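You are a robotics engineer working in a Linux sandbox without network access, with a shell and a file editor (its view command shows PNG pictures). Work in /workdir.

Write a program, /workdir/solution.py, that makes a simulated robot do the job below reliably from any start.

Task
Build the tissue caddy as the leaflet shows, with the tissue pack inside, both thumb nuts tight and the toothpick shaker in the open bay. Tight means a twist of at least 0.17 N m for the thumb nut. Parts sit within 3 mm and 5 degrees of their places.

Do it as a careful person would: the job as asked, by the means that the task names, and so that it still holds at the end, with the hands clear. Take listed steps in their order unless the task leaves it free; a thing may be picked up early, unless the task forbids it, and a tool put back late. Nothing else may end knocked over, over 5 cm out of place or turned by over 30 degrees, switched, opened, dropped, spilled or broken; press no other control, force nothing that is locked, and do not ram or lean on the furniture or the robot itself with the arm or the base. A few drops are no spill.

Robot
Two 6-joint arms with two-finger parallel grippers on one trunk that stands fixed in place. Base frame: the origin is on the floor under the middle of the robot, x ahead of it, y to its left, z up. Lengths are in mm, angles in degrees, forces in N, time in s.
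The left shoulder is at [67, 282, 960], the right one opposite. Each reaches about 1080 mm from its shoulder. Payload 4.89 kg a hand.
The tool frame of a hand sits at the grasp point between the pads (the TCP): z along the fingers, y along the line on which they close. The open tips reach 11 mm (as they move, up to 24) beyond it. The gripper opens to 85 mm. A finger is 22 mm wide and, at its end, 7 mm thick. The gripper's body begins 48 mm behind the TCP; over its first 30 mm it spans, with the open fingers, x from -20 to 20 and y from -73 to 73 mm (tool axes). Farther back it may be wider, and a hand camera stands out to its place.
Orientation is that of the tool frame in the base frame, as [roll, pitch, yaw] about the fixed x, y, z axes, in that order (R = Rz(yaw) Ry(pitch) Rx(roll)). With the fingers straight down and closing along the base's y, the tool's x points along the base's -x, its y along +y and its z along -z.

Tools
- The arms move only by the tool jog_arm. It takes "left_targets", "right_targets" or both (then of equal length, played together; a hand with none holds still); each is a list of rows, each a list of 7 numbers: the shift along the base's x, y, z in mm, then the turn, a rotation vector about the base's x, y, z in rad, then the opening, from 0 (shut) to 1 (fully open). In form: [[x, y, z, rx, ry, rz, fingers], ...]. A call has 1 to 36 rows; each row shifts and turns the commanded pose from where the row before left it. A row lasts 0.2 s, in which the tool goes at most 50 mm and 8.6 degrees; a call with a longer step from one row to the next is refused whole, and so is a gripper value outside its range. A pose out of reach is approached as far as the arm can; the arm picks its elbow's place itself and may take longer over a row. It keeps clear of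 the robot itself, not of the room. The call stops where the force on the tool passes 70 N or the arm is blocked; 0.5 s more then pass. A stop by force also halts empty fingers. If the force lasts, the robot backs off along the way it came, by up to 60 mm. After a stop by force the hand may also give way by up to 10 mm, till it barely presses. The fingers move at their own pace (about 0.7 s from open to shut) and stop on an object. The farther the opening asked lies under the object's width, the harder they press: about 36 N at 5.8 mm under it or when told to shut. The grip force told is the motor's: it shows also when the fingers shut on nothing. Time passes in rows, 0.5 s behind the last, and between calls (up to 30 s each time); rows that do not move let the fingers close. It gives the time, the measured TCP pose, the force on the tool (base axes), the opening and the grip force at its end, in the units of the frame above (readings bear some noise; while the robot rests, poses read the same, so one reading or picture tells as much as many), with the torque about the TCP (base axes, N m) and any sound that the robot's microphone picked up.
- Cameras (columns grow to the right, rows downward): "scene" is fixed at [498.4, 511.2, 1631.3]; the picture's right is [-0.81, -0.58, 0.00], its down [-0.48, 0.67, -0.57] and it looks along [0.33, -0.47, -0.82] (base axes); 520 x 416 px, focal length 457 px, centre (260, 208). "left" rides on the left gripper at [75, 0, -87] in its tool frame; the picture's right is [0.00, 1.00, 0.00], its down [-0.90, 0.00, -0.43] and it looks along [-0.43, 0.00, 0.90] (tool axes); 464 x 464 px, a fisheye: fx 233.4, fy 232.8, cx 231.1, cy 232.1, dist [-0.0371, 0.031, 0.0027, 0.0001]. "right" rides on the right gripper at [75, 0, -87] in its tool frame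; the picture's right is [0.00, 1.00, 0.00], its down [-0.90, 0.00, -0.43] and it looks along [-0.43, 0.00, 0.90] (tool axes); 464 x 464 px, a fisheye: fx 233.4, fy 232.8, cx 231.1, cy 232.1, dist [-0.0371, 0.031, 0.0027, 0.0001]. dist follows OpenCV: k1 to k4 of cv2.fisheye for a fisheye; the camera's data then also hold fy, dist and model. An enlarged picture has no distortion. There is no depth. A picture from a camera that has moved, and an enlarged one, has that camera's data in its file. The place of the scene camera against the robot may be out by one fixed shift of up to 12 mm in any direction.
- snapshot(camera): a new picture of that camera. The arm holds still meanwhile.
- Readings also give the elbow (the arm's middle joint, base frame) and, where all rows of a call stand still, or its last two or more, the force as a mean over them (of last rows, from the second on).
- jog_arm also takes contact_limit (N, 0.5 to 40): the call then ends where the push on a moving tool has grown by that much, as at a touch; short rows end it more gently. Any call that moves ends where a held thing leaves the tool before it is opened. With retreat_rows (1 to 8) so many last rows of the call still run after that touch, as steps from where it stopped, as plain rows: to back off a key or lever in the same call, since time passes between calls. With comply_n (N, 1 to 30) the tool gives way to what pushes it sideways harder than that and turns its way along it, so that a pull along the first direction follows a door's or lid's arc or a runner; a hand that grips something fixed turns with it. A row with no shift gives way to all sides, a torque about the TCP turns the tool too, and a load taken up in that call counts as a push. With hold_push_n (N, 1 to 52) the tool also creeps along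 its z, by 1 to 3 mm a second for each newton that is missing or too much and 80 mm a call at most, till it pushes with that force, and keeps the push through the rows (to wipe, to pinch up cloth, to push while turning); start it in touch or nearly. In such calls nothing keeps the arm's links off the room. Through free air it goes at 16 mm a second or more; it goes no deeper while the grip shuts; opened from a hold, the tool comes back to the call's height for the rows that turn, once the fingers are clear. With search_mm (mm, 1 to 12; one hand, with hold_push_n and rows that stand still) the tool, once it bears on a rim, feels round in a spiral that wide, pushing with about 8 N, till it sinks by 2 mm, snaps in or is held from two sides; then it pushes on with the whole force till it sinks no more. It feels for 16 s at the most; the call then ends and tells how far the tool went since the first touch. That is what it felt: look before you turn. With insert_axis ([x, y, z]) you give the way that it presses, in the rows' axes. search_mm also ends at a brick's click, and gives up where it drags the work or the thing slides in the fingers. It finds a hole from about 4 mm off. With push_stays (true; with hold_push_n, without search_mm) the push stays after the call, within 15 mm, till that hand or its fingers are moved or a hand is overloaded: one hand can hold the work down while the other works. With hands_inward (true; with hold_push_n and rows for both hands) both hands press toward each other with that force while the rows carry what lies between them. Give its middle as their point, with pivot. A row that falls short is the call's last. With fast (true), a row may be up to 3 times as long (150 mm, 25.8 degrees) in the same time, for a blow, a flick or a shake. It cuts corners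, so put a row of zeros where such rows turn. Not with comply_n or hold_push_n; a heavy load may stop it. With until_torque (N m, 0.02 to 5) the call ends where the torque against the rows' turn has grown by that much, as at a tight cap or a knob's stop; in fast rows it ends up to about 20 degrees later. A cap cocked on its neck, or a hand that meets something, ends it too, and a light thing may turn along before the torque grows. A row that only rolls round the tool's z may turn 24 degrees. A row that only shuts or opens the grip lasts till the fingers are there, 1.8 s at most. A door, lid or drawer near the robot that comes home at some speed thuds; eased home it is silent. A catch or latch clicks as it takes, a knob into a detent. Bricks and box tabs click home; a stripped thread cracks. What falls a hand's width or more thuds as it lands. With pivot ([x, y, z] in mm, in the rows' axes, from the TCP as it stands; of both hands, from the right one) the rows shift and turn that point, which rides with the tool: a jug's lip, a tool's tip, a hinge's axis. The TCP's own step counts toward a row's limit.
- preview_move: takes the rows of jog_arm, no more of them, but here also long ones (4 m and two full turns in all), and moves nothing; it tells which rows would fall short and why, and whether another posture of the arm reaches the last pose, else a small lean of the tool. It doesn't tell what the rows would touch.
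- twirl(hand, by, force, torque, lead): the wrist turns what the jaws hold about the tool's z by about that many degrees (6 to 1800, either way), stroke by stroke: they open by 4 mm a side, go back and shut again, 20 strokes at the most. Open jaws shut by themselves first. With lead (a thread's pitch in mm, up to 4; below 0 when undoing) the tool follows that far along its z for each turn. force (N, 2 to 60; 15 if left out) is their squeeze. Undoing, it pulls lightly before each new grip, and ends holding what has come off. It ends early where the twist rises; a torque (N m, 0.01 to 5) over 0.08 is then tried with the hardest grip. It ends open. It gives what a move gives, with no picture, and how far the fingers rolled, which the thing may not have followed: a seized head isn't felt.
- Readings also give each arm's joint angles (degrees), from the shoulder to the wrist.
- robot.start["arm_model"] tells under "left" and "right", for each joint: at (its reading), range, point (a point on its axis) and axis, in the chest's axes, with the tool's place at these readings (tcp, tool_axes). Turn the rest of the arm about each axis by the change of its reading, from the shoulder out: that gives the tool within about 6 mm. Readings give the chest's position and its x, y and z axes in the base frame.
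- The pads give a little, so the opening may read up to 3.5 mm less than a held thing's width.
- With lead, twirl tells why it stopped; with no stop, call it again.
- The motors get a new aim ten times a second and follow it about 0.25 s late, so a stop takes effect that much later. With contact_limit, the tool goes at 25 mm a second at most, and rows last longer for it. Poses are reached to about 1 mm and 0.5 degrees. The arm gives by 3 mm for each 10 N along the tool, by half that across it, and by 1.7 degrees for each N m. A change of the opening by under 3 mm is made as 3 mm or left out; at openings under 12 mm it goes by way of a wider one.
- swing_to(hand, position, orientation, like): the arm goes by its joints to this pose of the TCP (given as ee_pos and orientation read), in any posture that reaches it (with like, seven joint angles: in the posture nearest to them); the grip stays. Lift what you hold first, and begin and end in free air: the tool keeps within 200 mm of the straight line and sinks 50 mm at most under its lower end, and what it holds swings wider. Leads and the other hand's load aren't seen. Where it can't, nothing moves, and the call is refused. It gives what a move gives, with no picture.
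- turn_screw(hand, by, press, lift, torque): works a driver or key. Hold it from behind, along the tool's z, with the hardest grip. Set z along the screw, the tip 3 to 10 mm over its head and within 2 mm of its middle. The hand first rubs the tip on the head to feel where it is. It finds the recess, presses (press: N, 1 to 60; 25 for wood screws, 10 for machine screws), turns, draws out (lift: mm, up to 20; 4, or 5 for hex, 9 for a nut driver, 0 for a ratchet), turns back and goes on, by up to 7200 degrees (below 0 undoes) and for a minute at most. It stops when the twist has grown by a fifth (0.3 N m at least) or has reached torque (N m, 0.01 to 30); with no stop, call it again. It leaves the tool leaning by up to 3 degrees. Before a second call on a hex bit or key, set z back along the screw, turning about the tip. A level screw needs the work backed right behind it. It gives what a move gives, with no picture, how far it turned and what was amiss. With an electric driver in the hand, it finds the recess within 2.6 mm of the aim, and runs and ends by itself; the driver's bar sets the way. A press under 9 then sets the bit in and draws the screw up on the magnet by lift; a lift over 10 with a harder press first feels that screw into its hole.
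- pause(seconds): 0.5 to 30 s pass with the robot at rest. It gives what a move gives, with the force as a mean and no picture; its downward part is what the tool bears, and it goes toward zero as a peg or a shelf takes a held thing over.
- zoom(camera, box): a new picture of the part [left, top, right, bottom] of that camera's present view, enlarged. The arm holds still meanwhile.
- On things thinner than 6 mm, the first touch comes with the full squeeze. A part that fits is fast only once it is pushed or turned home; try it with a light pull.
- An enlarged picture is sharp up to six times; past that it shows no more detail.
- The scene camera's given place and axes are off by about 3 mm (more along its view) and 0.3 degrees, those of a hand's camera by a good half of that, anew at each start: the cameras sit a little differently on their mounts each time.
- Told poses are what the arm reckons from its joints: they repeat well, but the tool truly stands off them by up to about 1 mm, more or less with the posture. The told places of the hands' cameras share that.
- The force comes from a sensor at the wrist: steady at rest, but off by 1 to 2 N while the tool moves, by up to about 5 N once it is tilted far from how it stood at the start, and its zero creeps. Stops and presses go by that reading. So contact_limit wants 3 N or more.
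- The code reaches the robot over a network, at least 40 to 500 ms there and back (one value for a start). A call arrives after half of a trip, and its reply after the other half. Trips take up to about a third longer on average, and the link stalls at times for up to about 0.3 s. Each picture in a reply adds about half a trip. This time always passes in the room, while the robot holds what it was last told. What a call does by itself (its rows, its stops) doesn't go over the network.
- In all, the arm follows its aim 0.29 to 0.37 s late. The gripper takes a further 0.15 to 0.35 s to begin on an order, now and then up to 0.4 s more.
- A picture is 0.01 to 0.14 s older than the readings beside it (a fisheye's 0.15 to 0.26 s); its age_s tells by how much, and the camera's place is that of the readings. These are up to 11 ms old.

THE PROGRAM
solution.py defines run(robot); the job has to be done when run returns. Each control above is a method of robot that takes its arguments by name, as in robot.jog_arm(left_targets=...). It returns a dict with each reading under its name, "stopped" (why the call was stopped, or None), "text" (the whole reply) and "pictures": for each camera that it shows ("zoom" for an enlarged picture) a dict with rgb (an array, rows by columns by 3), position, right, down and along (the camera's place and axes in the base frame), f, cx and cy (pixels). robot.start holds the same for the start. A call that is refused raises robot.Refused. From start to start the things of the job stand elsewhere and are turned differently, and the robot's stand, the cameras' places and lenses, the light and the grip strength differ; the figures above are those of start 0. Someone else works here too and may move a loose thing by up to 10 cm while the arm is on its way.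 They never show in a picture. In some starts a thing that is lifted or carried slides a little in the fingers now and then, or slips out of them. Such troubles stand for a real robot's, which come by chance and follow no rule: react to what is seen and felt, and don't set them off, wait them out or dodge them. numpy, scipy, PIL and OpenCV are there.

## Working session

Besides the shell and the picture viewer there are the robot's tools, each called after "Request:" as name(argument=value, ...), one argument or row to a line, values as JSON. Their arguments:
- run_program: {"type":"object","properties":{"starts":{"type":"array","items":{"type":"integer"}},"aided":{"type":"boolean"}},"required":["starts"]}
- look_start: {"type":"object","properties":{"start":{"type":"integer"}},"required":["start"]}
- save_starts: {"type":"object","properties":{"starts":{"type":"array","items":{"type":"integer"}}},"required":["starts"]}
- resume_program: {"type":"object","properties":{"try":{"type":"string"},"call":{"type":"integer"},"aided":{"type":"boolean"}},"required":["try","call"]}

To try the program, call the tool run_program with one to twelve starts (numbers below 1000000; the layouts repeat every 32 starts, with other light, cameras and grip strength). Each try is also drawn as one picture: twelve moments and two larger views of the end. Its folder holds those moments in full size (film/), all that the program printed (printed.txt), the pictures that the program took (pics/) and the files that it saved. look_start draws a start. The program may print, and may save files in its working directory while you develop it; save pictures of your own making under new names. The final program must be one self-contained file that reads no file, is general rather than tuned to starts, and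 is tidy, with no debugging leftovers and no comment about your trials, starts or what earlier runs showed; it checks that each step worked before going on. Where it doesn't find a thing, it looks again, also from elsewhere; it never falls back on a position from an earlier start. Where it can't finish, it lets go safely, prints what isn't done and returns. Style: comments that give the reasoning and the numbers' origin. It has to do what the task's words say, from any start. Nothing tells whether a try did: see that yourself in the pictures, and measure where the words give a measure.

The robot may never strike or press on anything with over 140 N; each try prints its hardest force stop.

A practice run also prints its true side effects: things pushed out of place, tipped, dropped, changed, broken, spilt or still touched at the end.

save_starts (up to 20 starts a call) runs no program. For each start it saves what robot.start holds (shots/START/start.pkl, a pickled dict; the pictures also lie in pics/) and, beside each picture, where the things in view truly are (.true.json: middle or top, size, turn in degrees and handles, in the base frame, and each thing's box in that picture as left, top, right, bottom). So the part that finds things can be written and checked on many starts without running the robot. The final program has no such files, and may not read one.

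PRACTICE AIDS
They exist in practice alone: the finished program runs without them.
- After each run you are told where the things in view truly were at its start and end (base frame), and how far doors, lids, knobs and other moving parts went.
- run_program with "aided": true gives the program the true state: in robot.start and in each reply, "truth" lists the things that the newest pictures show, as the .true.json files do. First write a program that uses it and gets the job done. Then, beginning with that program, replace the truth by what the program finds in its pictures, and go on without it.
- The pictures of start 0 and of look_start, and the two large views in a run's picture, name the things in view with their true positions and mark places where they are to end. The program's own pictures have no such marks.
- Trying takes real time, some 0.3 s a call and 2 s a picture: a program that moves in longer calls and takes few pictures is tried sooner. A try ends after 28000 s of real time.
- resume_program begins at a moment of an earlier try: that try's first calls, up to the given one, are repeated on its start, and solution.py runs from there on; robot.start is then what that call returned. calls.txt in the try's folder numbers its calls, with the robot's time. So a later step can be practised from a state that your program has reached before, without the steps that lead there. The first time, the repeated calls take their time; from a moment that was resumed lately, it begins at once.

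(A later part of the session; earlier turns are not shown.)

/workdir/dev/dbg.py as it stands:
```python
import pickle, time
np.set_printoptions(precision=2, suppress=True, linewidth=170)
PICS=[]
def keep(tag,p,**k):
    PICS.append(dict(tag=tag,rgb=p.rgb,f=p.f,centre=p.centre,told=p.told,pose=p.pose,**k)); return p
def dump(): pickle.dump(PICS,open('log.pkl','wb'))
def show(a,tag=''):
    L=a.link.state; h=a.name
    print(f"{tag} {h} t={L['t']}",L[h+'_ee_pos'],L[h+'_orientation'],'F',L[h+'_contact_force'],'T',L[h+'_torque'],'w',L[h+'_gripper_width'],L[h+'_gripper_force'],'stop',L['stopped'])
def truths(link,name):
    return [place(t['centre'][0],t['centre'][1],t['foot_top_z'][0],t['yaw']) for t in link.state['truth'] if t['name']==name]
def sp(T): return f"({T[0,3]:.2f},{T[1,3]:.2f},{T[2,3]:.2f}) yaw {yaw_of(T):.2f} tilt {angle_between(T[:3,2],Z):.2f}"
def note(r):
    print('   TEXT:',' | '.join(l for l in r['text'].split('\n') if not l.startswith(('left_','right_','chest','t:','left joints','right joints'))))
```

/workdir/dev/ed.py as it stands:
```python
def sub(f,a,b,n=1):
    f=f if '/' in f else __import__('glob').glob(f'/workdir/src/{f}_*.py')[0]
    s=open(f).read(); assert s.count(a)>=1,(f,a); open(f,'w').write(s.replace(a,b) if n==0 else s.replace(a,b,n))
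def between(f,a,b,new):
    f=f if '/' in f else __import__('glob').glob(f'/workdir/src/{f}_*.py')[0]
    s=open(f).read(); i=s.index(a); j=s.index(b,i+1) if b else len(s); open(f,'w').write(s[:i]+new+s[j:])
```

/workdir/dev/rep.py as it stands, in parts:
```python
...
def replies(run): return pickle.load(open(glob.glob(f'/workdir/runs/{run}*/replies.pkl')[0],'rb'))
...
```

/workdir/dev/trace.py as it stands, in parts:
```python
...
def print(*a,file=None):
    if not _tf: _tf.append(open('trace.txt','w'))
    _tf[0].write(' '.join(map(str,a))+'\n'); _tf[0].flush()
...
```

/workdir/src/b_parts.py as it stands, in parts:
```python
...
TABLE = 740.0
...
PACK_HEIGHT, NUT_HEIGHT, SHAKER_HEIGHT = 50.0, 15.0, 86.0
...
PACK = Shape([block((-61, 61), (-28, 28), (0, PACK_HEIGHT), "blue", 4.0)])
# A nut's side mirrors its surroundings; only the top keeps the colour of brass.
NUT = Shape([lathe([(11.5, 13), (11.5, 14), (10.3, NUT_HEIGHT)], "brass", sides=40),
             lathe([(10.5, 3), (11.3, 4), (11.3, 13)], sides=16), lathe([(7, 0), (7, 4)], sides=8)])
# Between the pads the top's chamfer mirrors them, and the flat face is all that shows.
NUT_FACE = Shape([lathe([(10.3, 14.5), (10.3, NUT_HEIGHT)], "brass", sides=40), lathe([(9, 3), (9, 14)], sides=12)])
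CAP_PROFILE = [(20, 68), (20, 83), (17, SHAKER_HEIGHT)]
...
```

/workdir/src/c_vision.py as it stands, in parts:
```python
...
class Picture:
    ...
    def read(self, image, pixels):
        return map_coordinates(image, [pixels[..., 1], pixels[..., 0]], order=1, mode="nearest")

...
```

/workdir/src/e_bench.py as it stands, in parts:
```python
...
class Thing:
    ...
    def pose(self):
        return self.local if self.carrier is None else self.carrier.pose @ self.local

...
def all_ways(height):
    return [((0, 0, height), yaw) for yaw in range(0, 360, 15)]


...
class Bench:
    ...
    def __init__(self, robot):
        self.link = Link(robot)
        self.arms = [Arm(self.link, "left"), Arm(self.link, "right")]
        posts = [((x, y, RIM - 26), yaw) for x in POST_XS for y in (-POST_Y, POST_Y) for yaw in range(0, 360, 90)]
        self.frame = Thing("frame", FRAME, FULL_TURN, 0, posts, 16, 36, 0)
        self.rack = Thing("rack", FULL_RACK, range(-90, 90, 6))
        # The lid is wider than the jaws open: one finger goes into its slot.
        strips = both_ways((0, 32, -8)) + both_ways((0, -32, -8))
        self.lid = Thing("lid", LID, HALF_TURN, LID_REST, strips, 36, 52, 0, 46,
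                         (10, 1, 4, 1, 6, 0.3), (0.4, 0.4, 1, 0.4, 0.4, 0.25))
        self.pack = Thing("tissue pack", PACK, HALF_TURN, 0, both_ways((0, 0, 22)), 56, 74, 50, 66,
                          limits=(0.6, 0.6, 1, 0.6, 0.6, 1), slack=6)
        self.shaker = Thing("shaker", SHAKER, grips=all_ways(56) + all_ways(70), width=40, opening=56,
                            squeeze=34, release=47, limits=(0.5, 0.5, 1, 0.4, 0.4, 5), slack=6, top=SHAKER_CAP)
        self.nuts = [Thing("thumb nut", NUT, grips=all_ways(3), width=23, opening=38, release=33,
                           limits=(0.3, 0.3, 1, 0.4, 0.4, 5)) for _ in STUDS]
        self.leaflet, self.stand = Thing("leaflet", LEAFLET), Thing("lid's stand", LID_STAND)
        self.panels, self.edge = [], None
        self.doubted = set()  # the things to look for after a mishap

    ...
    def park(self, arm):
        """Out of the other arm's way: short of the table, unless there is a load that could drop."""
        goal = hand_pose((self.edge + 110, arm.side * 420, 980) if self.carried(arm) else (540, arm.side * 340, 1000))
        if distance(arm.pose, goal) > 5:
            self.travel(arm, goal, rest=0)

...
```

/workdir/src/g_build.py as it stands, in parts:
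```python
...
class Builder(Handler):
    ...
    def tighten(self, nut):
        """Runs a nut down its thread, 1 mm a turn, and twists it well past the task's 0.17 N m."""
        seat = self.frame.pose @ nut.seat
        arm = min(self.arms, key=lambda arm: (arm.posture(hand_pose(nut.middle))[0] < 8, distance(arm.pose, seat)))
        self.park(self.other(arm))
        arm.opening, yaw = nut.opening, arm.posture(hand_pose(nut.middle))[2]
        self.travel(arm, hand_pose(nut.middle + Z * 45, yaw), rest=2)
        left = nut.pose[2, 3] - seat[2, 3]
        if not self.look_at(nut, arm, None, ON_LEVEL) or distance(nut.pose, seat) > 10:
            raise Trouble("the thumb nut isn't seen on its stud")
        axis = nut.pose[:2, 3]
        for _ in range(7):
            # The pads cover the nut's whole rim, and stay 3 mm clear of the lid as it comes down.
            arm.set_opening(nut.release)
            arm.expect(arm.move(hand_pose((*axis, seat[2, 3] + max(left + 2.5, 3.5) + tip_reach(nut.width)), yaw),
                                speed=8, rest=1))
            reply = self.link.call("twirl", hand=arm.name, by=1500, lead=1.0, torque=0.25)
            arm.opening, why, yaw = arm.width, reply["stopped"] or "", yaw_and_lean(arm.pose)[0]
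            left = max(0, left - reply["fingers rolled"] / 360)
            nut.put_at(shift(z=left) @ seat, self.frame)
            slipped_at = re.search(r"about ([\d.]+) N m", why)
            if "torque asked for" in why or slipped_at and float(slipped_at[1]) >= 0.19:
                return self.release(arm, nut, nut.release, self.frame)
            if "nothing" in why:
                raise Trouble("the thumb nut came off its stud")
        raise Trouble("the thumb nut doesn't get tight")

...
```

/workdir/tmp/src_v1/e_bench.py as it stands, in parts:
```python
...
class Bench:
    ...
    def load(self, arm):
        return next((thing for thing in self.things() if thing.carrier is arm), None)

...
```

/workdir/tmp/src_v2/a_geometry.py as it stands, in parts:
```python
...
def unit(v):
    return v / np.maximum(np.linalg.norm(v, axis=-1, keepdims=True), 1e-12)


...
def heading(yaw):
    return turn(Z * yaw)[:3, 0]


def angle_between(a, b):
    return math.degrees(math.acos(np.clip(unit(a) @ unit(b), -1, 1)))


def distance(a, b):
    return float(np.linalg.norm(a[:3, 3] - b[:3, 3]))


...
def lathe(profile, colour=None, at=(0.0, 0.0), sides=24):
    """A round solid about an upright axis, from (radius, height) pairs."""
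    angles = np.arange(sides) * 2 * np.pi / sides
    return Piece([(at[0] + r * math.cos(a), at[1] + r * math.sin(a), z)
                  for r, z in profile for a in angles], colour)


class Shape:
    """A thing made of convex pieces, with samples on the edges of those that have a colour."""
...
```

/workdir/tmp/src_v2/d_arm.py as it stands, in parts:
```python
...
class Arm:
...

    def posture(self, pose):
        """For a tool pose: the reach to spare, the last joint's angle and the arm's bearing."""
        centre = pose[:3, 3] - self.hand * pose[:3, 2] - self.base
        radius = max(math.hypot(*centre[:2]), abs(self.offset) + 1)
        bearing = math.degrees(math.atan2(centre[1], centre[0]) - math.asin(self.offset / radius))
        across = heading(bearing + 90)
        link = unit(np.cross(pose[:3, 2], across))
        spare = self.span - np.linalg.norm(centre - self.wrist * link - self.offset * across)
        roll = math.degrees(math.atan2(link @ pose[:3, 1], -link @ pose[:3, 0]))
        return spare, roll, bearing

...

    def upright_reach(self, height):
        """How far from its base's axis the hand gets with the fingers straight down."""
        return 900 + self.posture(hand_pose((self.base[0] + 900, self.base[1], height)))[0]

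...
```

```bash
cd /workdir; cat dev/trace.py dev/ed.py dev/sum.sh dev/slips.py dev/v.py dev/rep.py; ls runs | tail -30
```

```text
import pickle, time, traceback
np.set_printoptions(precision=2, suppress=True, linewidth=190)
_tf=[]
def print(*a,file=None):
    if not _tf: _tf.append(open('trace.txt','w'))
    _tf[0].write(' '.join(map(str,a))+'\n'); _tf[0].flush()
PICS=[]; LINK=[None]; TRUTH={}
def sp(T): return "None" if T is None else f"({T[0,3]:.2f},{T[1,3]:.2f},{T[2,3]:.2f}) yaw {yaw_of(T):.2f} tilt {angle_between(T[:3,2],Z):.2f}"
def tnow(): return f"[{LINK[0].n} {LINK[0].state['t']:.0f}s]"
REPLIES=[]; REPLAY=[]
def dump(): pickle.dump(PICS,open('log.pkl','wb')); pickle.dump(REPLIES,open('replies.pkl','wb'))
def show(a,tag=''):
    L=a.link.state; h=a.name
    print(f"  {tnow()} {tag} {h}",L[h+'_ee_pos'],L[h+'_orientation'],'F',L[h+'_contact_force'],'T',L[h+'_torque'],'w',L[h+'_gripper_width'],L[h+'_gripper_force'])
def note(r): return ' | '.join(l for l in r['text'].split('\n') if l.strip() and not l.startswith(('left_','right_','chest','t:','left joints','right joints')))
_call=Link.call
def call(self,name,**k):
    LINK[0]=self; self.n=getattr(self,'n',0)+1
    if REPLAY:
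        nm,r=REPLAY.pop(0)
        if nm!=name: raise RuntimeError(f'replay out of step at {self.n}: {name} for {nm}')
        self.state.update(r)
        if not REPLAY: print('---- live ----')
    else: r=_call(self,name,**k)
    REPLIES.append((name,r))
    if name=='zoom' and r.get('truth') and JOB[0]: compare(r['truth'])
    if name!='zoom':
        t=note(r)
        if r.get('stopped') or name!='jog_arm' or 'sound' in t.lower() or 'short' in t.lower(): print('   ',tnow(),name,'>>',t.replace('the force on the tool changed by as much as was asked; the commanded pose now lies on the row\'s line, as far along as the tool got','TOUCH')[:330])
    return r
Link.call=call
NAMES={'caddy frame':'frame','slotted lid':'lid','toothpick shaker':'shaker','panel stand':'rack'}; SAID={}
def compare(truth):
    for t in truth:
        TRUTH[t['name'],tuple(t['centre'])]=t
        n=NAMES.get(t['name'],t['name']); c=np.array(t['centre']); mine=[x for x in JOB[0].things() if x.name==n and x.local is not None and n!='leaflet']
        if not mine: continue
        x=min(mine,key=lambda x:np.linalg.norm(carry(x.pose,x.shape.middle)-c)); d=c-carry(x.pose,x.shape.middle)
        if n in('rack','frame'): d[2]=0
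        if x.carrier is JOB[0].frame and np.linalg.norm(d)<7: continue
        dy=(t['yaw']-yaw_of(x.pose)+45)%90-45 if len(x.yaws)>1 else 0
        if (np.linalg.norm(d)>5 or abs(dy)>3 or abs(t.get('tilt',0)-angle_between(x.pose[:3,2],Z))>4) and (n,*c) not in SAID:
            SAID[(n,*c)]=1; print('      !! truth',n,c,'yaw',t['yaw'],'tilt',t.get('tilt'),'off',d,f'{dy:.0f}')
_ph=Arm.photograph
def ph(self,*a,**k):
    p=_ph(self,*a,**k); p.id=len(PICS)
    PICS.append(dict(rgb=p.rgb,f=p.f,centre=p.centre,told=p.told,pose=p.pose,white=self.white,hand=self.pose,w=self.width,arm=self.name,call=self.link.n,truth=self.link.state.get('truth'),
        things=[(t.name,t.pose) for t in JOB[0].things() if t.local is not None] if JOB[0] else []))
    return p
Arm.photograph=ph
key=lambda s:s.colour+f'{s.size:.0f}'+'c'*(len(s.pieces)>10)
JOB=[None]; QUIET=[0]
_fit=fit_outlines
def fit_outlines(fits,pictures,*a,**k):
    G=[f.pose for f in fits]; r=_fit(fits,pictures,*a,**k)
    if not QUIET[0]:
        for f,g in zip(fits,G): print(f"      fit {f.shape.colour}{f.shape.size:.0f} p{[p.id for p in pictures]} {f.share:.2f} n{f.count} d",steps_of(inv(f.axes)@f.pose@inv(f.local)),steps_of(r) if k.get('shaky') and f is fits[0] else '')
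        for p in pictures: PICS[p.id]['fits']=[(key(f.shape),f.pose) for f in fits]; PICS[p.id]['pose2']=p.pose
    return r
_loc=locate
def locate(shape,rests,yaws,pictures,*a,**k):
    QUIET[0]=1; F=_loc(shape,rests,yaws,pictures,*a,**k); QUIET[0]=0
    print(f"      locate {shape.colour}{shape.size:.0f} p{[p.id for p in pictures]}",[f"{f.pose[0,3]:.0f},{f.pose[1,3]:.0f},{f.pose[2,3]:.0f},{yaw_of(f.pose):.0f} s{f.score:.2f} {f.share:.2f}" for f in F[:3]]); return F
def wrapm(cls,name,post=None):
    if not hasattr(cls,name): return
    f=getattr(cls,name)
    def g(self,*a,**k):
        d=' '.join(getattr(x,'name','') or (f'{x:.1f}' if isinstance(x,(int,float)) else '') for x in a)
        if LINK[0] and not post: print(tnow(),name,d)
        r=f(self,*a,**k)
        if post: post(self,a,r,d)
        return r
    setattr(cls,name,g)
_best=best_fit
def best_fit(shape,guesses,loose,pictures,*a,**k):
    q=QUIET[0]; QUIET[0]=1; f=_best(shape,guesses,loose,pictures,*a,**k); QUIET[0]=q
    if not q:
        print(f"      best {shape.colour}{shape.size:.0f} p{[p.id for p in pictures]} {f.share:.2f} n{f.count} d",steps_of(inv(f.axes)@f.pose@inv(guesses[len(guesses)//2 if len(guesses)>5 else 0])@f.axes))
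        for p in pictures: PICS[p.id]['fits']=[(key(shape),f.pose)]
    return f
wrapm(Builder,'calibrate',lambda s,a,r,d:print('   mount',steps_of(a[0].mount),sp(s.frame.pose)))
wrapm(Builder,'put_in',lambda s,a,r,d:print('   MISFIT',a[1].name,steps_of(shift(*-a[1].shape.middle)@inv(s.frame.pose@a[1].seat)@a[1].pose@shift(*a[1].shape.middle))[[0,1,5]]))
_ex=Arm.jog
def jog(self,rows,**k):
    r=_ex(self,rows,**k)
    if len(rows)==8 and rows[0][2]==1.2: show(self,'PULL')
    return r
Arm.jog=jog
wrapm(Builder,'find_again',lambda s,a,r,d:print('   found',sp(a[0].pose)))
for n in 'survey read_rack calibrate find_again set_aside put_away bring_frame fit fit_nut recover tighten press_home'.split(): wrapm(Builder,n)
wrapm(Handler,'lower',lambda s,a,r,d:show(a[0],f'lower {d} -> {r:.1f}'))
wrapm(Arm,'set_opening',lambda s,a,r,d:show(s,f'opening {d}'))
wrapm(Arm,'settle',lambda s,a,r,d:print('  ',tnow(),'settled',steps_of(shift(*-a[2])@inv(a[0])@s.pose@shift(*a[2]))))
wrapm(Builder,'measure',lambda s,a,r,d:a[1].carrier is a[0] and print('   in hand',steps_of(a[1].local@DOWN if a[1].local[0,0]<0 else a[1].local@turn(X*180)),'frame',sp(s.frame.pose)))
wrapm(Arm,'glide',lambda s,a,r,d:show(s,'glide'))
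wrapm(Handler,'choose_grasp',lambda s,a,r,d:r and print('   grasp',d,r[0].name,(a[0].pose@r[1])[:3,3],yaw_and_lean(a[0].pose@r[1]),'goal',sp(r[2][-1])))
_init=Bench.__init__
def init(self,robot): _init(self,robot); JOB[0]=self; LINK[0]=self.link; self.link.n=0
Bench.__init__=init
_run=run
def run(robot):
    t0=time.process_time()
    if robot.start['t']>0:
        import glob
        old=pickle.load(open(glob.glob('/workdir/runs/'+open('/workdir/tmp/resume.txt').read().strip()+'*/replies.pkl')[0],'rb'))
        n=min(range(len(old)),key=lambda k:abs(old[k][1]['t']-robot.start['t']))
        REPLAY.extend(old[1:n+1])
        class R:
            start=old[0][1]
            def __getattr__(s,name,robot=robot): return getattr(robot,name)
        robot=R()
    REPLIES.append(('start',robot.start))
    try: _run(robot)
    except Exception: print(traceback.format_exc()[-700:])
    print('END',tnow(),len(PICS),'pictures, cpu',round(time.process_time()-t0)); dump()
def sub(f,a,b,n=1):
    f=f if '/' in f else __import__('glob').glob(f'/workdir/src/{f}_*.py')[0]
    s=open(f).read(); assert s.count(a)>=1,(f,a); open(f,'w').write(s.replace(a,b) if n==0 else s.replace(a,b,n))
def between(f,a,b,new):
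    f=f if '/' in f else __import__('glob').glob(f'/workdir/src/{f}_*.py')[0]
    s=open(f).read(); i=s.index(a); j=s.index(b,i+1) if b else len(s); open(f,'w').write(s[:i]+new+s[j:])
#!/bin/sh
# sum.sh batch
for d in /workdir/runs/$1_start*; do echo "== $(basename $d) $(grep END $d/trace.txt)"; grep "trying again\|Not done\|Error\|!! truth\|heard\|left the tool" $d/trace.txt | cut -c1-${2:-150} | head -${3:-14}; done
import glob,pickle,sys,numpy as np,re
for d in sorted(sum((glob.glob(f'/workdir/runs/{b}_start*') for b in sys.argv[1:]),[])):
    R=pickle.load(open(d+'/replies.pkl','rb')); st=dict(R[0][1]); grip={}
    for k,(n,r) in enumerate(R[1:],1):
        old=dict(st); st.update(r)
        for h in('left','right'):
            if st[h+'_gripper_force']>8 and old[h+'_gripper_force']<8: grip[h]=(st['t'],np.array(st[h+'_ee_pos']),st[h+'_gripper_width'],st[h+'_gripper_force'])
            if r.get('stopped') and 'left the tool' in r['stopped'] and h+' hand' in r['stopped']:
                t,p,w,f=grip[h]; q=np.array(st[h+'_ee_pos'])
                print(d[-11:],k,h,f"w {w} F {f} | call began {old['t']-t:.1f}s after grip, ended {st['t']-t:.1f}s, row {re.search(r'row (\d+)',r['stopped'])[1]}; moved",(q-p).round(),'from',(np.array(old[h+'_ee_pos'])-p).round(),'w now',st[h+'_gripper_width'],'thud' if 'thud' in r['text'] else '')
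exec(open('/workdir/dev/off.py').read())
ims=[]
for a in sys.argv[1:]:
    r,ks=a.split(':'); L=logs(r)
    for k in ks.split(','): ims.append(viewfit(L[int(k)]))
print([i.shape for i in ims])
save(ims,cols=2 if len(ims)<=4 else 3)
exec(open('/workdir/dev/off.py').read())
np.set_printoptions(precision=2,suppress=True,linewidth=200)
def replies(run): return pickle.load(open(glob.glob(f'/workdir/runs/{run}*/replies.pkl')[0],'rb'))
class Fake:
    def __init__(s,start): s.start=start
def bench_at(run,k,cls=None):
    """bench as known at picture k"""
    R=replies(run); d=logs(run)[k]; b=(cls or Builder)(Fake(R[0][1])); b.link.state.update(R[d['call']][1]); nuts=list(b.nuts); b.rack.shape=RACK
    for n,T in d['things']:
        if n.endswith(' panel'): t=new_panel(n.split()[0]); b.panels.append(t)
        elif n=='thumb nut': t=nuts.pop(0)
        else: t=next(t for t in b.things() if t.name==n)
        t.put_at(T)
    b.edge=592
    return b
015_start2
015_start8
016_start13
017_start13
018_start13
019_start13
020_start32
020_start33
020_start34
020_start35
020_start36
020_start37
020_start38
020_start39
020_start40
020_start41
020_start42
020_start43
021_start32
021_start33
021_start34
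021_start35
022_start32
022_start33
022_start34
022_start35
022_start36
022_start39
022_start41
022_start43
```

```bash
cd /workdir && cat dev/off.py; ls runs/022_start34 runs/022_start34/film | head -40; dev/sum.sh 022 170 30; python3 dev/slips.py 020 021 022
```

```text
import glob,pickle,time,sys
for f in sorted(glob.glob('/workdir/src/[a-y]_*.py')): exec(compile(open(f).read(),f,'exec'))
exec(open('/workdir/dev/dbg.py').read())
from PIL import Image
def mkpic(d,white=None,blockers=None):
    T=d['told']
    if white is None: white=d.get('white')
    p=Picture(dict(rgb=d['rgb'],f=d['f'],cx=d['centre'][0]+.5,cy=d['centre'][1]+.5,position=T[:3,3],right=T[:3,0],down=T[:3,1],along=T[:3,2]),white,inv(T)@d['pose'],[(gripper(d['w'],False),d['hand'])] if blockers is None else blockers)
    return p
def draw(p,items,scale=2,gam=.7):
    im=cv2.resize((255*(p.rgb/255.)**gam).astype(np.uint8),None,fx=scale,fy=scale,interpolation=cv2.INTER_CUBIC)
    def pt(q,c): cv2.circle(im,tuple(int(round(v*8)) for v in (q+.5)*scale-.5),8,c,-1,cv2.LINE_AA,3)
    for it in items:
        shape,pose=it[:2]; others=it[2] if len(it)>2 else ()
        for q in p.outline(shape,pose,others,3)[1]: pt(q,(255,0,0))
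        for q in p.match_edges(shape,pose,others,2)[1]: pt(q,(0,255,0))
    return im
def wire(p,im,shape,pose,scale=2,c=(255,255,0)):
    for pc in shape.pieces:
        W=carry(pose,pc.edge_samples(3)[:,0]); W=W[(W-p.eye)@p.pose[:3,2]>10]
        for q in p.pixels(W):
            if abs(q).max()<3000: cv2.circle(im,tuple(int(v) for v in (q+.5)*scale),1,c,-1)
def save(ims,cols=2,name='/workdir/tmp/a.png'):
    h=max(i.shape[0] for i in ims); w=max(i.shape[1] for i in ims); rows=(len(ims)+cols-1)//cols
    M=np.zeros((h*rows,w*cols,3),np.uint8)
    for k,i in enumerate(ims): M[k//cols*h:k//cols*h+i.shape[0],k%cols*w:k%cols*w+i.shape[1]]=i if i.ndim==3 else i[...,None]
    Image.fromarray(M).save(name)

def logs(run): return pickle.load(open(glob.glob(f'/workdir/runs/{run}*/log.pkl')[0],'rb'))
SHAPES={'frame':FRAME,'rack':RACK,'lid':LID,'tissue pack':PACK,'shaker':SHAKER,'thumb nut':NUT,'leaflet':LEAFLET,"lid's stand":LID_STAND,**{k+' panel':v for k,v in PANELS.items()}}
def view(d,scale=1,skip=()):
    p=mkpic(d); th=[(SHAPES[n],T) for n,T in d['things'] if n not in skip]
    return draw(p,[(s,T,[o for o in th if o[1] is not T]) for s,T in th if hasattr(s,'edges')],scale)

BYKEY={s.colour+f'{s.size:.0f}'+'c'*(len(s.pieces)>10):s for s in [*SHAPES.values(),STUD,FULL_RACK,NUT_FACE,SHAKER_CAP,CLOSED_FRAME] if hasattr(s,'edges')}
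BYKEY['walnut274']=FRAME
def viewfit(d,scale=1):
    p=mkpic(d); p.pose=d.get('pose2',p.pose); F=[(BYKEY[k],T) for k,T in d.get('fits',[])]
    th=[(SHAPES[n],T) for n,T in d['things'] if not any(SHAPES[n] is s and distance(T,U)<25 for s,U in F)]
    return draw(p,[(s,T,th+[o for o in F if o[1] is not T]) for s,T in F],scale)
runs/022_start34:
calls.txt
film
film.png
log.pkl
pics
printed.txt
replies.pkl
solution.py
trace.txt

runs/022_start34/film:
00_0s.png
01_40s.png
02_88s.png
03_131s.png
04_188s.png
05_267s.png
06_337s.png
07_475s.png
08_713s.png
09_996s.png
10_1171s.png
11_1348s.png
== 022_start32 END [369 1183s] 95 pictures, cpu 30
== 022_start33 END [385 1111s] 97 pictures, cpu 34
      !! truth lid [711.  53. 854.] yaw 70.0 tilt 0 off [-0.98 -0.01 -7.04] -0
== 022_start34 END [412 1347s] 106 pictures, cpu 36
      !! truth long panel [715.  57. 788.] yaw -6.0 tilt 1 off [ 0.78  0.82 -8.69] 0
      !! truth frame [747.  13. 787.] yaw -10.0 tilt 0 off [ 5.68 -0.51  0.  ] -4
      !! truth cross panel [643.  30. 787.] yaw -100.0 tilt 0 off [6.02 4.81 0.25] -4
      !! truth cross panel [851.  -4. 787.] yaw -100.0 tilt 0 off [ 5.33 -5.82  0.25] -4
      !! truth long panel [724.  57. 787.] yaw -10.0 tilt 0 off [8.04 0.4  0.25] -4
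      !! truth short panel [827.  40. 787.] yaw -10.0 tilt 0 off [ 6.69 -4.91  0.25] -4
trying again: the stud can't be made out
    [299 1029s] jog_arm >> heard: thud | stopped in row 19 (right hand): the held thing left the tool; the commanded pose is now the measured one
trying again: the right arm was stopped: stopped in row 19 (right hand): the held thing left the tool; the commanded pose is now the measured one
      !! truth thumb nut [ 720. -311.  747.] yaw 139.0 tilt 0 off [   9.55   43.37 -206.9 ] 0
    [317 1075s] jog_arm >> heard: thud | stopped in row 14 (right hand): the held thing left the tool; the commanded pose is now the measured one
trying again: the right arm was stopped: stopped in row 14 (right hand): the held thing left the tool; the commanded pose is now the measured one
      !! truth thumb nut [ 728. -155.  747.] yaw 43.0 tilt 180 off [ -19.29   31.72 -128.5 ] 0
      !! truth thumb nut [ 728. -155.  748.] yaw 43.0 tilt 180 off [0.01 0.77 0.5 ] 0
      !! truth thumb nut [796.  46. 862.] yaw -164.0 tilt 179 off [-1.54  1.1   0.3 ] 0
trying again: the thread doesn't take the thumb nut
      !! truth thumb nut [ 699. -419.  961.] yaw 31.0 tilt 180 off [ 1.24  0.38 -0.1 ] 0
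trying again: the thread doesn't take the thumb nut
      !! truth thumb nut [ 699. -419.  957.] yaw 23.0 tilt 180 off [ 1.44  0.48 -3.7 ] 0
      !! truth thumb nut [795.  46. 858.] yaw -174.0 tilt 179 off [-1.67  1.88 -3.4 ] 0
trying again: the thread doesn't take the thumb nut
      !! truth thumb nut [ 699. -420.  958.] yaw 23.0 tilt 179 off [ 0.88  0.38 -3.4 ] 0
      !! truth thumb nut [ 705. -420.  747.] yaw 23.0 tilt 180 off [ 0.5  0.  -0.5] 0
      !! truth thumb nut [ 705. -420.  748.] yaw 23.0 tilt 180 off [-0.13  0.64  0.5 ] 0
      !! truth thumb nut [799.  47. 862.] yaw -165.0 tilt 179 off [-1.72  2.34  0.31] 0
trying again: the thread doesn't take the thumb nut
Not done: the thumb nuts and all that follows it in the leaflet, because the thread doesn't take the thumb nut.
      !! truth thumb nut [743. 139. 747.] yaw -77.0 tilt 180 off [-1.5 -1.  -0.5] 0
== 022_start35 END [346 968s] 87 pictures, cpu 30
      !! truth tissue pack [712.  61. 877.] yaw 161.0 tilt 0 off [-0.58 -0.16 -5.7 ] 0
== 022_start36 END [426 1175s] 111 pictures, cpu 38
      !! truth lid [ 960. -388.  756.] yaw -61.0 tilt 0 off [ 6.13 -3.21  0.  ] 0
trying again: the cross panel doesn't go home
      !! truth cross panel [726. -61. 877.] yaw 5.0 tilt 2 off [ -1.61   0.36 -11.37] -0
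    [244 515s] jog_arm >> stopped in row 3 (left hand): the held thing left the tool; the commanded pose is now the measured one
trying again: the left arm was stopped: stopped in row 3 (left hand): the held thing left the tool; the commanded pose is now the measured one
      !! truth short panel [861. 198. 779.] yaw -4.0 tilt 0 off [  0.52   0.81 -80.71] 1
trying again: the short panel doesn't go home
      !! truth short panel [748. 420. 942.] yaw 0.0 tilt 1 off [-0.7   0.99 -7.97] 1
      !! truth short panel [771. -87. 876.] yaw -84.0 tilt 0 off [  0.98   0.49 -12.06] 0
    [366 908s] jog_arm >> heard: thud | stopped in row 14 (left hand): the held thing left the tool; the commanded pose is now the measured one
trying again: the left arm was stopped: stopped in row 14 (left hand): the held thing left the tool; the commanded pose is now the measured one
      !! truth thumb nut [869. -50. 747.] yaw 153.0 tilt 0 off [  14.47   10.53 -127.87] 0
== 022_start39 END [434 1378s] 97 pictures, cpu 34
      !! truth long panel [722. -61. 880.] yaw -101.0 tilt 1 off [-0.5   0.03 -7.25] -1
    [248 477s] jog_arm >> stopped in row 5 (left hand): the held thing left the tool; the commanded pose is now the measured one
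trying again: the left arm was stopped: stopped in row 5 (left hand): the held thing left the tool; the commanded pose is now the measured one
      !! truth short panel [768. 273. 779.] yaw 0.0 tilt 0 off [   0.48    0.07 -120.36] -1
      !! truth lid [694. -56. 856.] yaw -101.0 tilt 1 off [-0.4   0.86 -5.08] -0
trying again: the lid doesn't go home
      !! truth lid [694. -56. 863.] yaw -100.0 tilt 5 off [0.31 1.66 2.65] 0
== 022_start41 END [329 918s] 83 pictures, cpu 31
      !! truth shaker [649. 101. 783.] yaw -107.0 tilt 0 off [-3.75  4.76  0.  ] 0
== 022_start43 END [432 1038s] 109 pictures, cpu 37
      !! truth lid [719.  38. 855.] yaw -112.0 tilt 0 off [ 1.1   0.11 -5.51] 0
    [307 740s] jog_arm >> heard: thud | stopped in row 8 (right hand): the held thing left the tool; the commanded pose is now the measured one
trying again: the right arm was stopped: stopped in row 8 (right hand): the held thing left the tool; the commanded pose is now the measured one
      !! truth thumb nut [ 903. -170.  747.] yaw -41.0 tilt 180 off [ -56.83   25.82 -128.81] 0
      !! truth thumb nut [ 903. -170.  748.] yaw -41.0 tilt 180 off [2.3  0.73 0.5 ] 0
      !! truth thumb nut [792. -73. 862.] yaw 107.0 tilt 180 off [-3.07  0.22 -0.1 ] 0
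trying again: the thread doesn't take the thumb nut
      !! truth thumb nut [ 706. -420.  962.] yaw -49.0 tilt 180 off [2.58 0.72 0.3 ] 0
      !! truth thumb nut [792. -73. 861.] yaw 99.0 tilt 180 off [-2.5   0.54  0.2 ] 0
trying again: the thread doesn't take the thumb nut
      !! truth thumb nut [ 707. -420.  963.] yaw -56.0 tilt 180 off [ 2.58  0.49 -0.2 ] 0
      !! truth thumb nut [ 713. -419.  747.] yaw -56.0 tilt 180 off [ 2.5  1.  -0.5] 0
      !! truth thumb nut [ 656. -466.  747.] yaw -51.0 tilt 180 off [-55.24 -46.47  -0.5 ] 0
trying again: the thumb nut isn't where it was
      !! truth thumb nut [ 656. -467.  748.] yaw -51.0 tilt 180 off [ 2.02 -0.92  0.5 ] 0
      !! truth thumb nut [791. -70. 862.] yaw 121.0 tilt 180 off [-3.18  0.23  0.6 ] 0
trying again: the thread doesn't take the thumb nut
      !! truth thumb nut [ 707. -420.  960.] yaw -21.0 tilt 179 off [3.42 0.93 0.  ] 0
    [398 960s] jog_arm >> heard: thud | stopped in row 16 (right hand): the held thing left the tool; the commanded pose is now the measured one
trying again: the right arm was stopped: stopped in row 16 (right hand): the held thing left the tool; the commanded pose is now the measured one
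      !! truth thumb nut [ 763. -191.  747.] yaw 79.0 tilt 180 off [  -9.81  -27.57 -151.21] 0
      !! truth thumb nut [791. -71. 862.] yaw -147.0 tilt 179 off [-2.89  0.45  0.4 ] 0
trying again: the thread doesn't take the thumb nut
Not done: the thumb nuts and all that follows it in the leaflet, because the thread doesn't take the thumb nut.
      !! truth thumb nut [ 850. -163.  747.] yaw -47.0 tilt 180 off [-0.5 -3.  -0.5] 0
020_start33 155 left w 4.8 F 19.2 | call began 0.0s after grip, ended 1.6s, row 4; moved [ 1.  0. 24.] from [0. 0. 0.] w now 0.0 
020_start36 83 left w 4.9 F 27.4 | call began 24.3s after grip, ended 26.0s, row 6; moved [-120. -230.  107.] from [-120. -231.   11.] w now 0.0 
020_start39 89 left w 4.8 F 19.5 | call began 1.5s after grip, ended 2.9s, row 5; moved [ -0.  -0. 108.] from [-0. -0. 24.] w now 0.0 
021_start33 347 left w 23.1 F 22.2 | call began 1.9s after grip, ended 8.3s, row 27; moved [ 1. -4. 41.] from [ 0.  0. 24.] w now 24.0 
021_start33 349 left w 23.1 F 22.2 | call began 10.1s after grip, ended 12.7s, row 10; moved [-131.  129.  117.] from [ 2. -4. 76.] w now 0.0 thud
021_start33 398 left w 23.5 F 22.3 | call began 8.3s after grip, ended 11.3s, row 12; moved [-47. 147. 125.] from [ 1. -0. 78.] w now 0.0 thud
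022_start34 299 right w 22.5 F 27.1 | call began 11.8s after grip, ended 16.8s, row 19; moved [  24. -261.  206.] from [105. 141. 163.] w now 0.0 thud
022_start34 317 right w 22.5 F 26.9 | call began 2.6s after grip, ended 6.2s, row 14; moved [ 27. 125. 128.] from [-0.  0. 24.] w now 0.0 thud
022_start36 244 left w 4.9 F 27.5 | call began 2.0s after grip, ended 3.4s, row 3; moved [-0.  0. 81.] from [-1.  0. 25.] w now 0.0 
022_start36 366 left w 22.8 F 29.9 | call began 2.0s after grip, ended 5.3s, row 14; moved [-140.  -87.  127.] from [ 0. -0. 23.] w now 0.0 thud
022_start39 248 left w 4.8 F 19.1 | call began 2.0s after grip, ended 3.4s, row 5; moved [  0.  -0. 120.] from [ 0.  0. 24.] w now 0.0 
022_start43 307 right w 22.4 F 23.2 | call began 1.7s after grip, ended 3.8s, row 8; moved [-45.  14. 128.] from [ 0.  0. 24.] w now 0.0 thud
022_start43 398 right w 22.4 F 23.7 | call began 40.6s after grip, ended 44.3s, row 16; moved [117. 303. 151.] from [ 51.  46. 213.] w now 0.0 thud
```

View /workdir/start0/pics/000_scene.png

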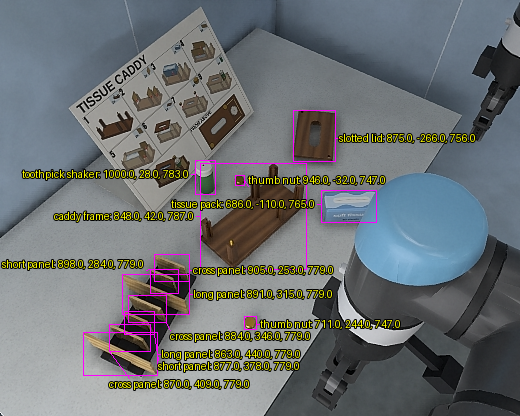

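```bash
cd /workdir && rm -rf tmp/src_v3 && cp -r src tmp/src_v3 && cat > tmp/e.py <<'EOF'
exec(open('/workdir/dev/ed.py').read())
# geometry
sub('a','''def distance(a, b):''','''def tilt_of(pose):
    return angle_between(pose[:3, 2], Z)


def distance(a, b):''')
# nut model
between('b',"# A nut's side mirrors","# Between the pads",'''# A nut is a knurled disc on a boss. Its side mirrors its surroundings; only the top is plain brass.
NUT = Shape([lathe([(11.5, 13), (11.5, 14), (10.3, NUT_HEIGHT)], "brass", sides=40),
             lathe([(10.5, 5), (11.3, 6), (11.3, 13)], sides=16), lathe([(6, 0), (6, 5)], sides=12)])
''')
sub('b','lathe([(9, 3), (9, 14)], sides=12)','lathe([(9, 5), (9, 14)], sides=12)')
# arm: wrist height
between('d','    def posture(self, pose):','    def upright_reach','''    def wrist_place(self, pose):
        """For a tool pose: the first wrist joint from the base, the wrist's link and the arm's bearing."""
        centre = pose[:3, 3] - self.hand * pose[:3, 2] - self.base
        radius = max(math.hypot(*centre[:2]), abs(self.offset) + 1)
        bearing = math.degrees(math.atan2(centre[1], centre[0]) - math.asin(self.offset / radius))
        across = heading(bearing + 90)
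        link = unit(np.cross(pose[:3, 2], across))
        return centre - self.wrist * link - self.offset * across, link, bearing

    def posture(self, pose):
        """For a tool pose: the reach to spare, the last joint's angle and the arm's bearing."""
        joint, link, bearing = self.wrist_place(pose)
        roll = math.degrees(math.atan2(link @ pose[:3, 1], -link @ pose[:3, 0]))
        return self.span - np.linalg.norm(joint), roll, bearing

    def reaches(self, pose, spare=8.0):
        reach, roll, _ = self.posture(pose)
        # The wrist's housing is 55 mm in radius, and has to pass over things 95 mm high.
        clear = self.base[2] + self.wrist_place(pose)[0][2] > TABLE + 150
        return reach >= spare and abs(roll) <= self.WRIST_RANGE and clear

''')
sub('e','(540, arm.side * 340, 1000)','(520, arm.side * 400, 1000)')
sub('e','(10, 1, 4, 1, 6, 0.3), (0.4, 0.4, 1, 0.4, 0.4, 0.25))','(10, 1, 4, 1, 6, 0.3), (0.4, 0.4, 1, 0.4, 0.4, 0.25), slack=5)')
sub('e','grips=all_ways(3), width=23','grips=all_ways(2), width=23')
sub('g','torque=0.25','torque=0.23')
sub('g','>= 0.19','>= 0.18')
EOF
python3 tmp/e.py && sed -n 1,60p runs/022_start43/calls.txt | cut -c1-160 | head -5; python3 - <<'EOF'
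import pickle
R=pickle.load(open('/workdir/runs/022_start43/replies.pkl','rb'))
for n,r in R[305:316]:
    for t in r.get('truth',[]) or []:
        if 'nut' in t['name']: print(t)
EOF
grep -n "grasp " runs/022_start*/trace.txt | awk -F'array' '{print $0}' | grep -i "nut\|shaker" | cut -c1-200 | head -30
```

```text
1 1.1 s jog_arm
2 2.9 s jog_arm
3 3.0 s zoom
4 5.3 s jog_arm
5 8.0 s jog_arm
{'name': 'thumb nut', 'centre': [777.0, 96.0, 833.0], 'size': [23.0, 23.0, 15.0], 'yaw': 87.0, 'tilt': 0, 'foot_top_z': [826.0, 841.0]}
{'name': 'thumb nut', 'centre': [1006.0, -211.0, 748.0], 'size': [23.0, 23.0, 15.0], 'yaw': 177.0, 'tilt': 0, 'foot_top_z': [740.0, 755.0]}
{'name': 'thumb nut', 'centre': [777.0, 96.0, 833.0], 'size': [23.0, 23.0, 15.0], 'yaw': 87.0, 'tilt': 0, 'foot_top_z': [826.0, 841.0]}
{'name': 'thumb nut', 'centre': [1006.0, -211.0, 771.0], 'size': [23.0, 23.0, 15.0], 'yaw': 177.0, 'tilt': 0, 'foot_top_z': [764.0, 779.0]}
{'name': 'thumb nut', 'centre': [777.0, 96.0, 833.0], 'size': [23.0, 23.0, 15.0], 'yaw': 87.0, 'tilt': 0, 'foot_top_z': [826.0, 841.0]}
{'name': 'thumb nut', 'centre': [903.0, -170.0, 747.0], 'size': [23.0, 23.0, 15.0], 'yaw': -41.0, 'tilt': 180, 'foot_top_z': [740.0, 755.0]}
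{'name': 'thumb nut', 'centre': [777.0, 96.0, 833.0], 'size': [23.0, 23.0, 15.0], 'yaw': 87.0, 'tilt': 0, 'foot_top_z': [826.0, 841.0]}
{'name': 'thumb nut', 'centre': [903.0, -170.0, 747.0], 'size': [23.0, 23.0, 15.0], 'yaw': -41.0, 'tilt': 180, 'foot_top_z': [740.0, 755.0]}
{'name': 'thumb nut', 'centre': [777.0, 96.0, 833.0], 'size': [23.0, 23.0, 15.0], 'yaw': 87.0, 'tilt': 0, 'foot_top_z': [826.0, 841.0]}
{'name': 'thumb nut', 'centre': [903.0, -170.0, 747.0], 'size': [23.0, 23.0, 15.0], 'yaw': -41.0, 'tilt': 180, 'foot_top_z': [740.0, 755.0]}
{'name': 'thumb nut', 'centre': [777.0, 96.0, 833.0], 'size': [23.0, 23.0, 15.0], 'yaw': 87.0, 'tilt': 0, 'foot_top_z': [826.0, 841.0]}
{'name': 'thumb nut', 'centre': [903.0, -170.0, 747.0], 'size': [23.0, 23.0, 15.0], 'yaw': -41.0, 'tilt': 180, 'foot_top_z': [740.0, 755.0]}
{'name': 'thumb nut', 'centre': [777.0, 96.0, 833.0], 'size': [23.0, 23.0, 15.0], 'yaw': 87.0, 'tilt': 0, 'foot_top_z': [826.0, 841.0]}
{'name': 'thumb nut', 'centre': [903.0, -170.0, 747.0], 'size': [23.0, 23.0, 15.0], 'yaw': -41.0, 'tilt': 180, 'foot_top_z': [740.0, 755.0]}
{'name': 'thumb nut', 'centre': [777.0, 96.0, 833.0], 'size': [23.0, 23.0, 15.0], 'yaw': 87.0, 'tilt': 0, 'foot_top_z': [826.0, 841.0]}
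{'name': 'thumb nut', 'centre': [903.0, -170.0, 747.0], 'size': [23.0, 23.0, 15.0], 'yaw': -41.0, 'tilt': 180, 'foot_top_z': [740.0, 755.0]}
{'name': 'thumb nut', 'centre': [777.0, 96.0, 833.0], 'size': [23.0, 23.0, 15.0], 'yaw': 87.0, 'tilt': 0, 'foot_top_z': [826.0, 841.0]}
{'name': 'thumb nut', 'centre': [903.0, -170.0, 747.0], 'size': [23.0, 23.0, 15.0], 'yaw': -41.0, 'tilt': 180, 'foot_top_z': [740.0, 755.0]}
{'name': 'thumb nut', 'centre': [777.0, 96.0, 833.0], 'size': [23.0, 23.0, 15.0], 'yaw': 87.0, 'tilt': 0, 'foot_top_z': [826.0, 841.0]}
{'name': 'thumb nut', 'centre': [903.0, -170.0, 747.0], 'size': [23.0, 23.0, 15.0], 'yaw': -41.0, 'tilt': 180, 'foot_top_z': [740.0, 755.0]}
{'name': 'thumb nut', 'centre': [777.0, 96.0, 833.0], 'size': [23.0, 23.0, 15.0], 'yaw': 87.0, 'tilt': 0, 'foot_top_z': [826.0, 841.0]}
{'name': 'thumb nut', 'centre': [903.0, -170.0, 747.0], 'size': [23.0, 23.0, 15.0], 'yaw': -41.0, 'tilt': 180, 'foot_top_z': [740.0, 755.0]}
runs/022_start32/trace.txt:203:   grasp thumb nut  33.0   left [712.89 241.82 766.7 ] (1.9336666445752102, array([ 0., -0.,  0.])) goal (719.49,160.98,826.00) yaw -20.08 tilt 0.00
runs/022_start32/trace.txt:222:   grasp thumb nut  38.0 right [939.61 -35.05 769.03] (30.386002088533182, array([ 10.12, -17.25,   0.  ])) goal (846.50,-120.00,740.00) yaw -29.61 tilt 0.00
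runs/022_start32/trace.txt:235:   grasp thumb nut  33.0   right [ 846.23 -120.3   766.7 ] (16.98089792006181, array([ 0., -0.,  0.])) goal (826.29,26.76,826.00) yaw -20.08 tilt 0.00
runs/022_start32/trace.txt:261:   grasp shaker  47.0   left [990.96  37.97 834.48] (-48.27391870265821, array([-22.39, -19.97,   0.  ])) goal (790.31,-9.43,756.00) yaw 99.92 tilt 0.00
runs/022_start33/trace.txt:14:   grasp shaker  56.0 right [752.57 -23.04 817.92] (10.381878323969183, array([ 0., -0.,  0.])) goal (687.00,-160.00,740.00) yaw 10.38 tilt 0.00
runs/022_start33/trace.txt:206:   grasp thumb nut  33.0   left [690.57  90.03 766.7 ] (-22.798554479694452, array([-0., -0.,  0.])) goal (764.01,113.88,826.00) yaw 10.27 tilt 0.00
runs/022_start33/trace.txt:227:   grasp thumb nut  38.0 right [979.06   6.74 769.02] (39.51914074954849, array([ 19.09, -23.14,   0.  ])) goal (858.50,-120.00,740.00) yaw 9.52 tilt 0.00
runs/022_start33/trace.txt:240:   grasp thumb nut  33.0   right [ 858.36 -119.61  766.7 ] (9.07590608673598, array([ 0., -0.,  0.])) goal (790.84,-53.38,826.00) yaw 10.27 tilt 0.00
runs/022_start33/trace.txt:260:   grasp shaker  47.0   right [ 686.57 -158.85  817.92] (8.074320940300892, array([ 0., -0.,  0.])) goal (741.54,-66.39,756.00) yaw 10.27 tilt 0.00
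runs/022_start34/trace.txt:182:   grasp thumb nut  33.0   right [ 676.86 -147.77  766.7 ] (18.845442352765524, array([ 0., -0.,  0.])) goal (632.86,-14.41,826.00) yaw 23.61 tilt 0.00
runs/022_start34/trace.txt:206:   grasp thumb nut  33.0   right [681.61 -91.68 766.7 ] (48.481647063441905, array([ 0., -0.,  0.])) goal (790.50,48.25,826.00) yaw -6.39 tilt 0.00
runs/022_start34/trace.txt:237:   grasp thumb nut  33.0   right [ 720.36 -311.94  766.7 ] (-11.022905015583415, array([-0., -0.,  0.])) goal (797.11,44.93,826.00) yaw 20.30 tilt 0.00
runs/022_start34/trace.txt:259:   grasp thumb nut  33.0   right [ 728.97 -155.21  766.7 ] (10.882608629576586, array([ 0., -0.,  0.])) goal (796.86,44.51,826.00) yaw 20.30 tilt 0.00
runs/022_start34/trace.txt:318:   grasp thumb nut  33.0   right [ 705.83 -420.74  766.7 ] (-13.41833906198546, array([-0., -0.,  0.])) goal (796.86,44.72,826.00) yaw 50.29 tilt 0.00
runs/022_start35/trace.txt:13:   grasp shaker  56.0 left [697.11 128.64 817.92] (-8.440201820068156, array([-0., -0.,  0.])) goal (677.00,220.00,740.00) yaw -8.44 tilt 0.00
runs/022_start35/trace.txt:201:   grasp thumb nut  33.0   right [ 749.41 -154.03  766.7 ] (10.089063556038738, array([ 0., -0.,  0.])) goal (630.16,50.18,826.00) yaw 40.70 tilt 0.00
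runs/022_start35/trace.txt:221:   grasp thumb nut  33.0   right [741.18 -51.21 766.7 ] (69.3464724153011, array([ 0., -0.,  0.])) goal (798.25,76.37,826.00) yaw -19.30 tilt 0.00
runs/022_start35/trace.txt:239:   grasp shaker  47.0   left [678.91 220.91 817.92] (-8.257013758895868, array([-0., -0.,  0.])) goal (813.41,27.92,756.00) yaw -19.30 tilt 0.00
runs/022_start36/trace.txt:14:   grasp shaker  56.0 right [706.59 -63.11 817.92] (13.752724947802184, array([ 0., -0.,  0.])) goal (703.00,180.00,740.00) yaw 28.75 tilt 0.00
runs/022_start36/trace.txt:253:   grasp thumb nut  33.0   right [ 700.45 -192.68  766.7 ] (43.20847678886717, array([ 0., -0.,  0.])) goal (672.74,82.36,826.00) yaw 5.76 tilt 0.00
runs/022_start36/trace.txt:272:   grasp thumb nut  38.0 left [991.96  41.98 768.45] (123.5470405621008, array([-31.67, -21.  ,   0.  ])) goal (854.50,-60.00,740.00) yaw -26.45 tilt 0.00
runs/022_start36/trace.txt:277:   grasp thumb nut  38.0 left [992.63  40.84 768.45] (123.5470405621008, array([-31.67, -21.  ,   0.  ])) goal (854.50,-60.00,740.00) yaw -26.45 tilt 0.00
runs/022_start36/trace.txt:282:   grasp thumb nut  38.0 left [992.7   40.73 768.45] (123.5470405621008, array([-31.67, -21.  ,   0.  ])) goal (854.50,-60.00,740.00) yaw -26.45 tilt 0.00
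runs/022_start36/trace.txt:303:   grasp thumb nut  33.0   right [868.69 -49.56 766.7 ] (10.551950707417346, array([ 0., -0.,  0.])) goal (767.03,-57.49,826.00) yaw 5.50 tilt 0.00
runs/022_start36/trace.txt:321:   grasp shaker  47.0   left [707.36 183.27 817.92] (25.797237151031958, array([ 0., -0.,  0.])) goal (730.46,-91.54,756.00) yaw -84.50 tilt 0.00
runs/022_start39/trace.txt:13:   grasp shaker  56.0 right [723.54 -78.06 817.92] (19.904401775622606, array([ 0., -0.,  0.])) goal (635.00,-200.00,740.00) yaw 4.90 tilt 0.00
runs/022_start39/trace.txt:247:   grasp thumb nut  33.0   right [667.54 -44.36 766.7 ] (-3.441788640860856, array([-0., -0.,  0.])) goal (787.24,-151.26,826.00) yaw -10.66 tilt 0.00
runs/022_start39/trace.txt:273:   grasp thumb nut  33.0   left [871.54 131.66 766.7 ] (-15.363996873977042, array([-0., -0.,  0.])) goal (736.73,10.96,826.00) yaw -10.66 tilt 0.00
runs/022_start39/trace.txt:293:   grasp shaker  47.0   right [ 636.2  -198.73  817.92] (36.28325910390588, array([ 0., -0.,  0.])) goal (782.40,29.50,756.00) yaw 79.34 tilt 0.00
runs/022_start41/trace.txt:181:   grasp thumb nut  33.0   left [720.11  84.55 766.7 ] (-17.064712417151043, array([-0., -0.,  0.])) goal (755.11,-132.94,826.00) yaw -2.30 tilt 0.00
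```

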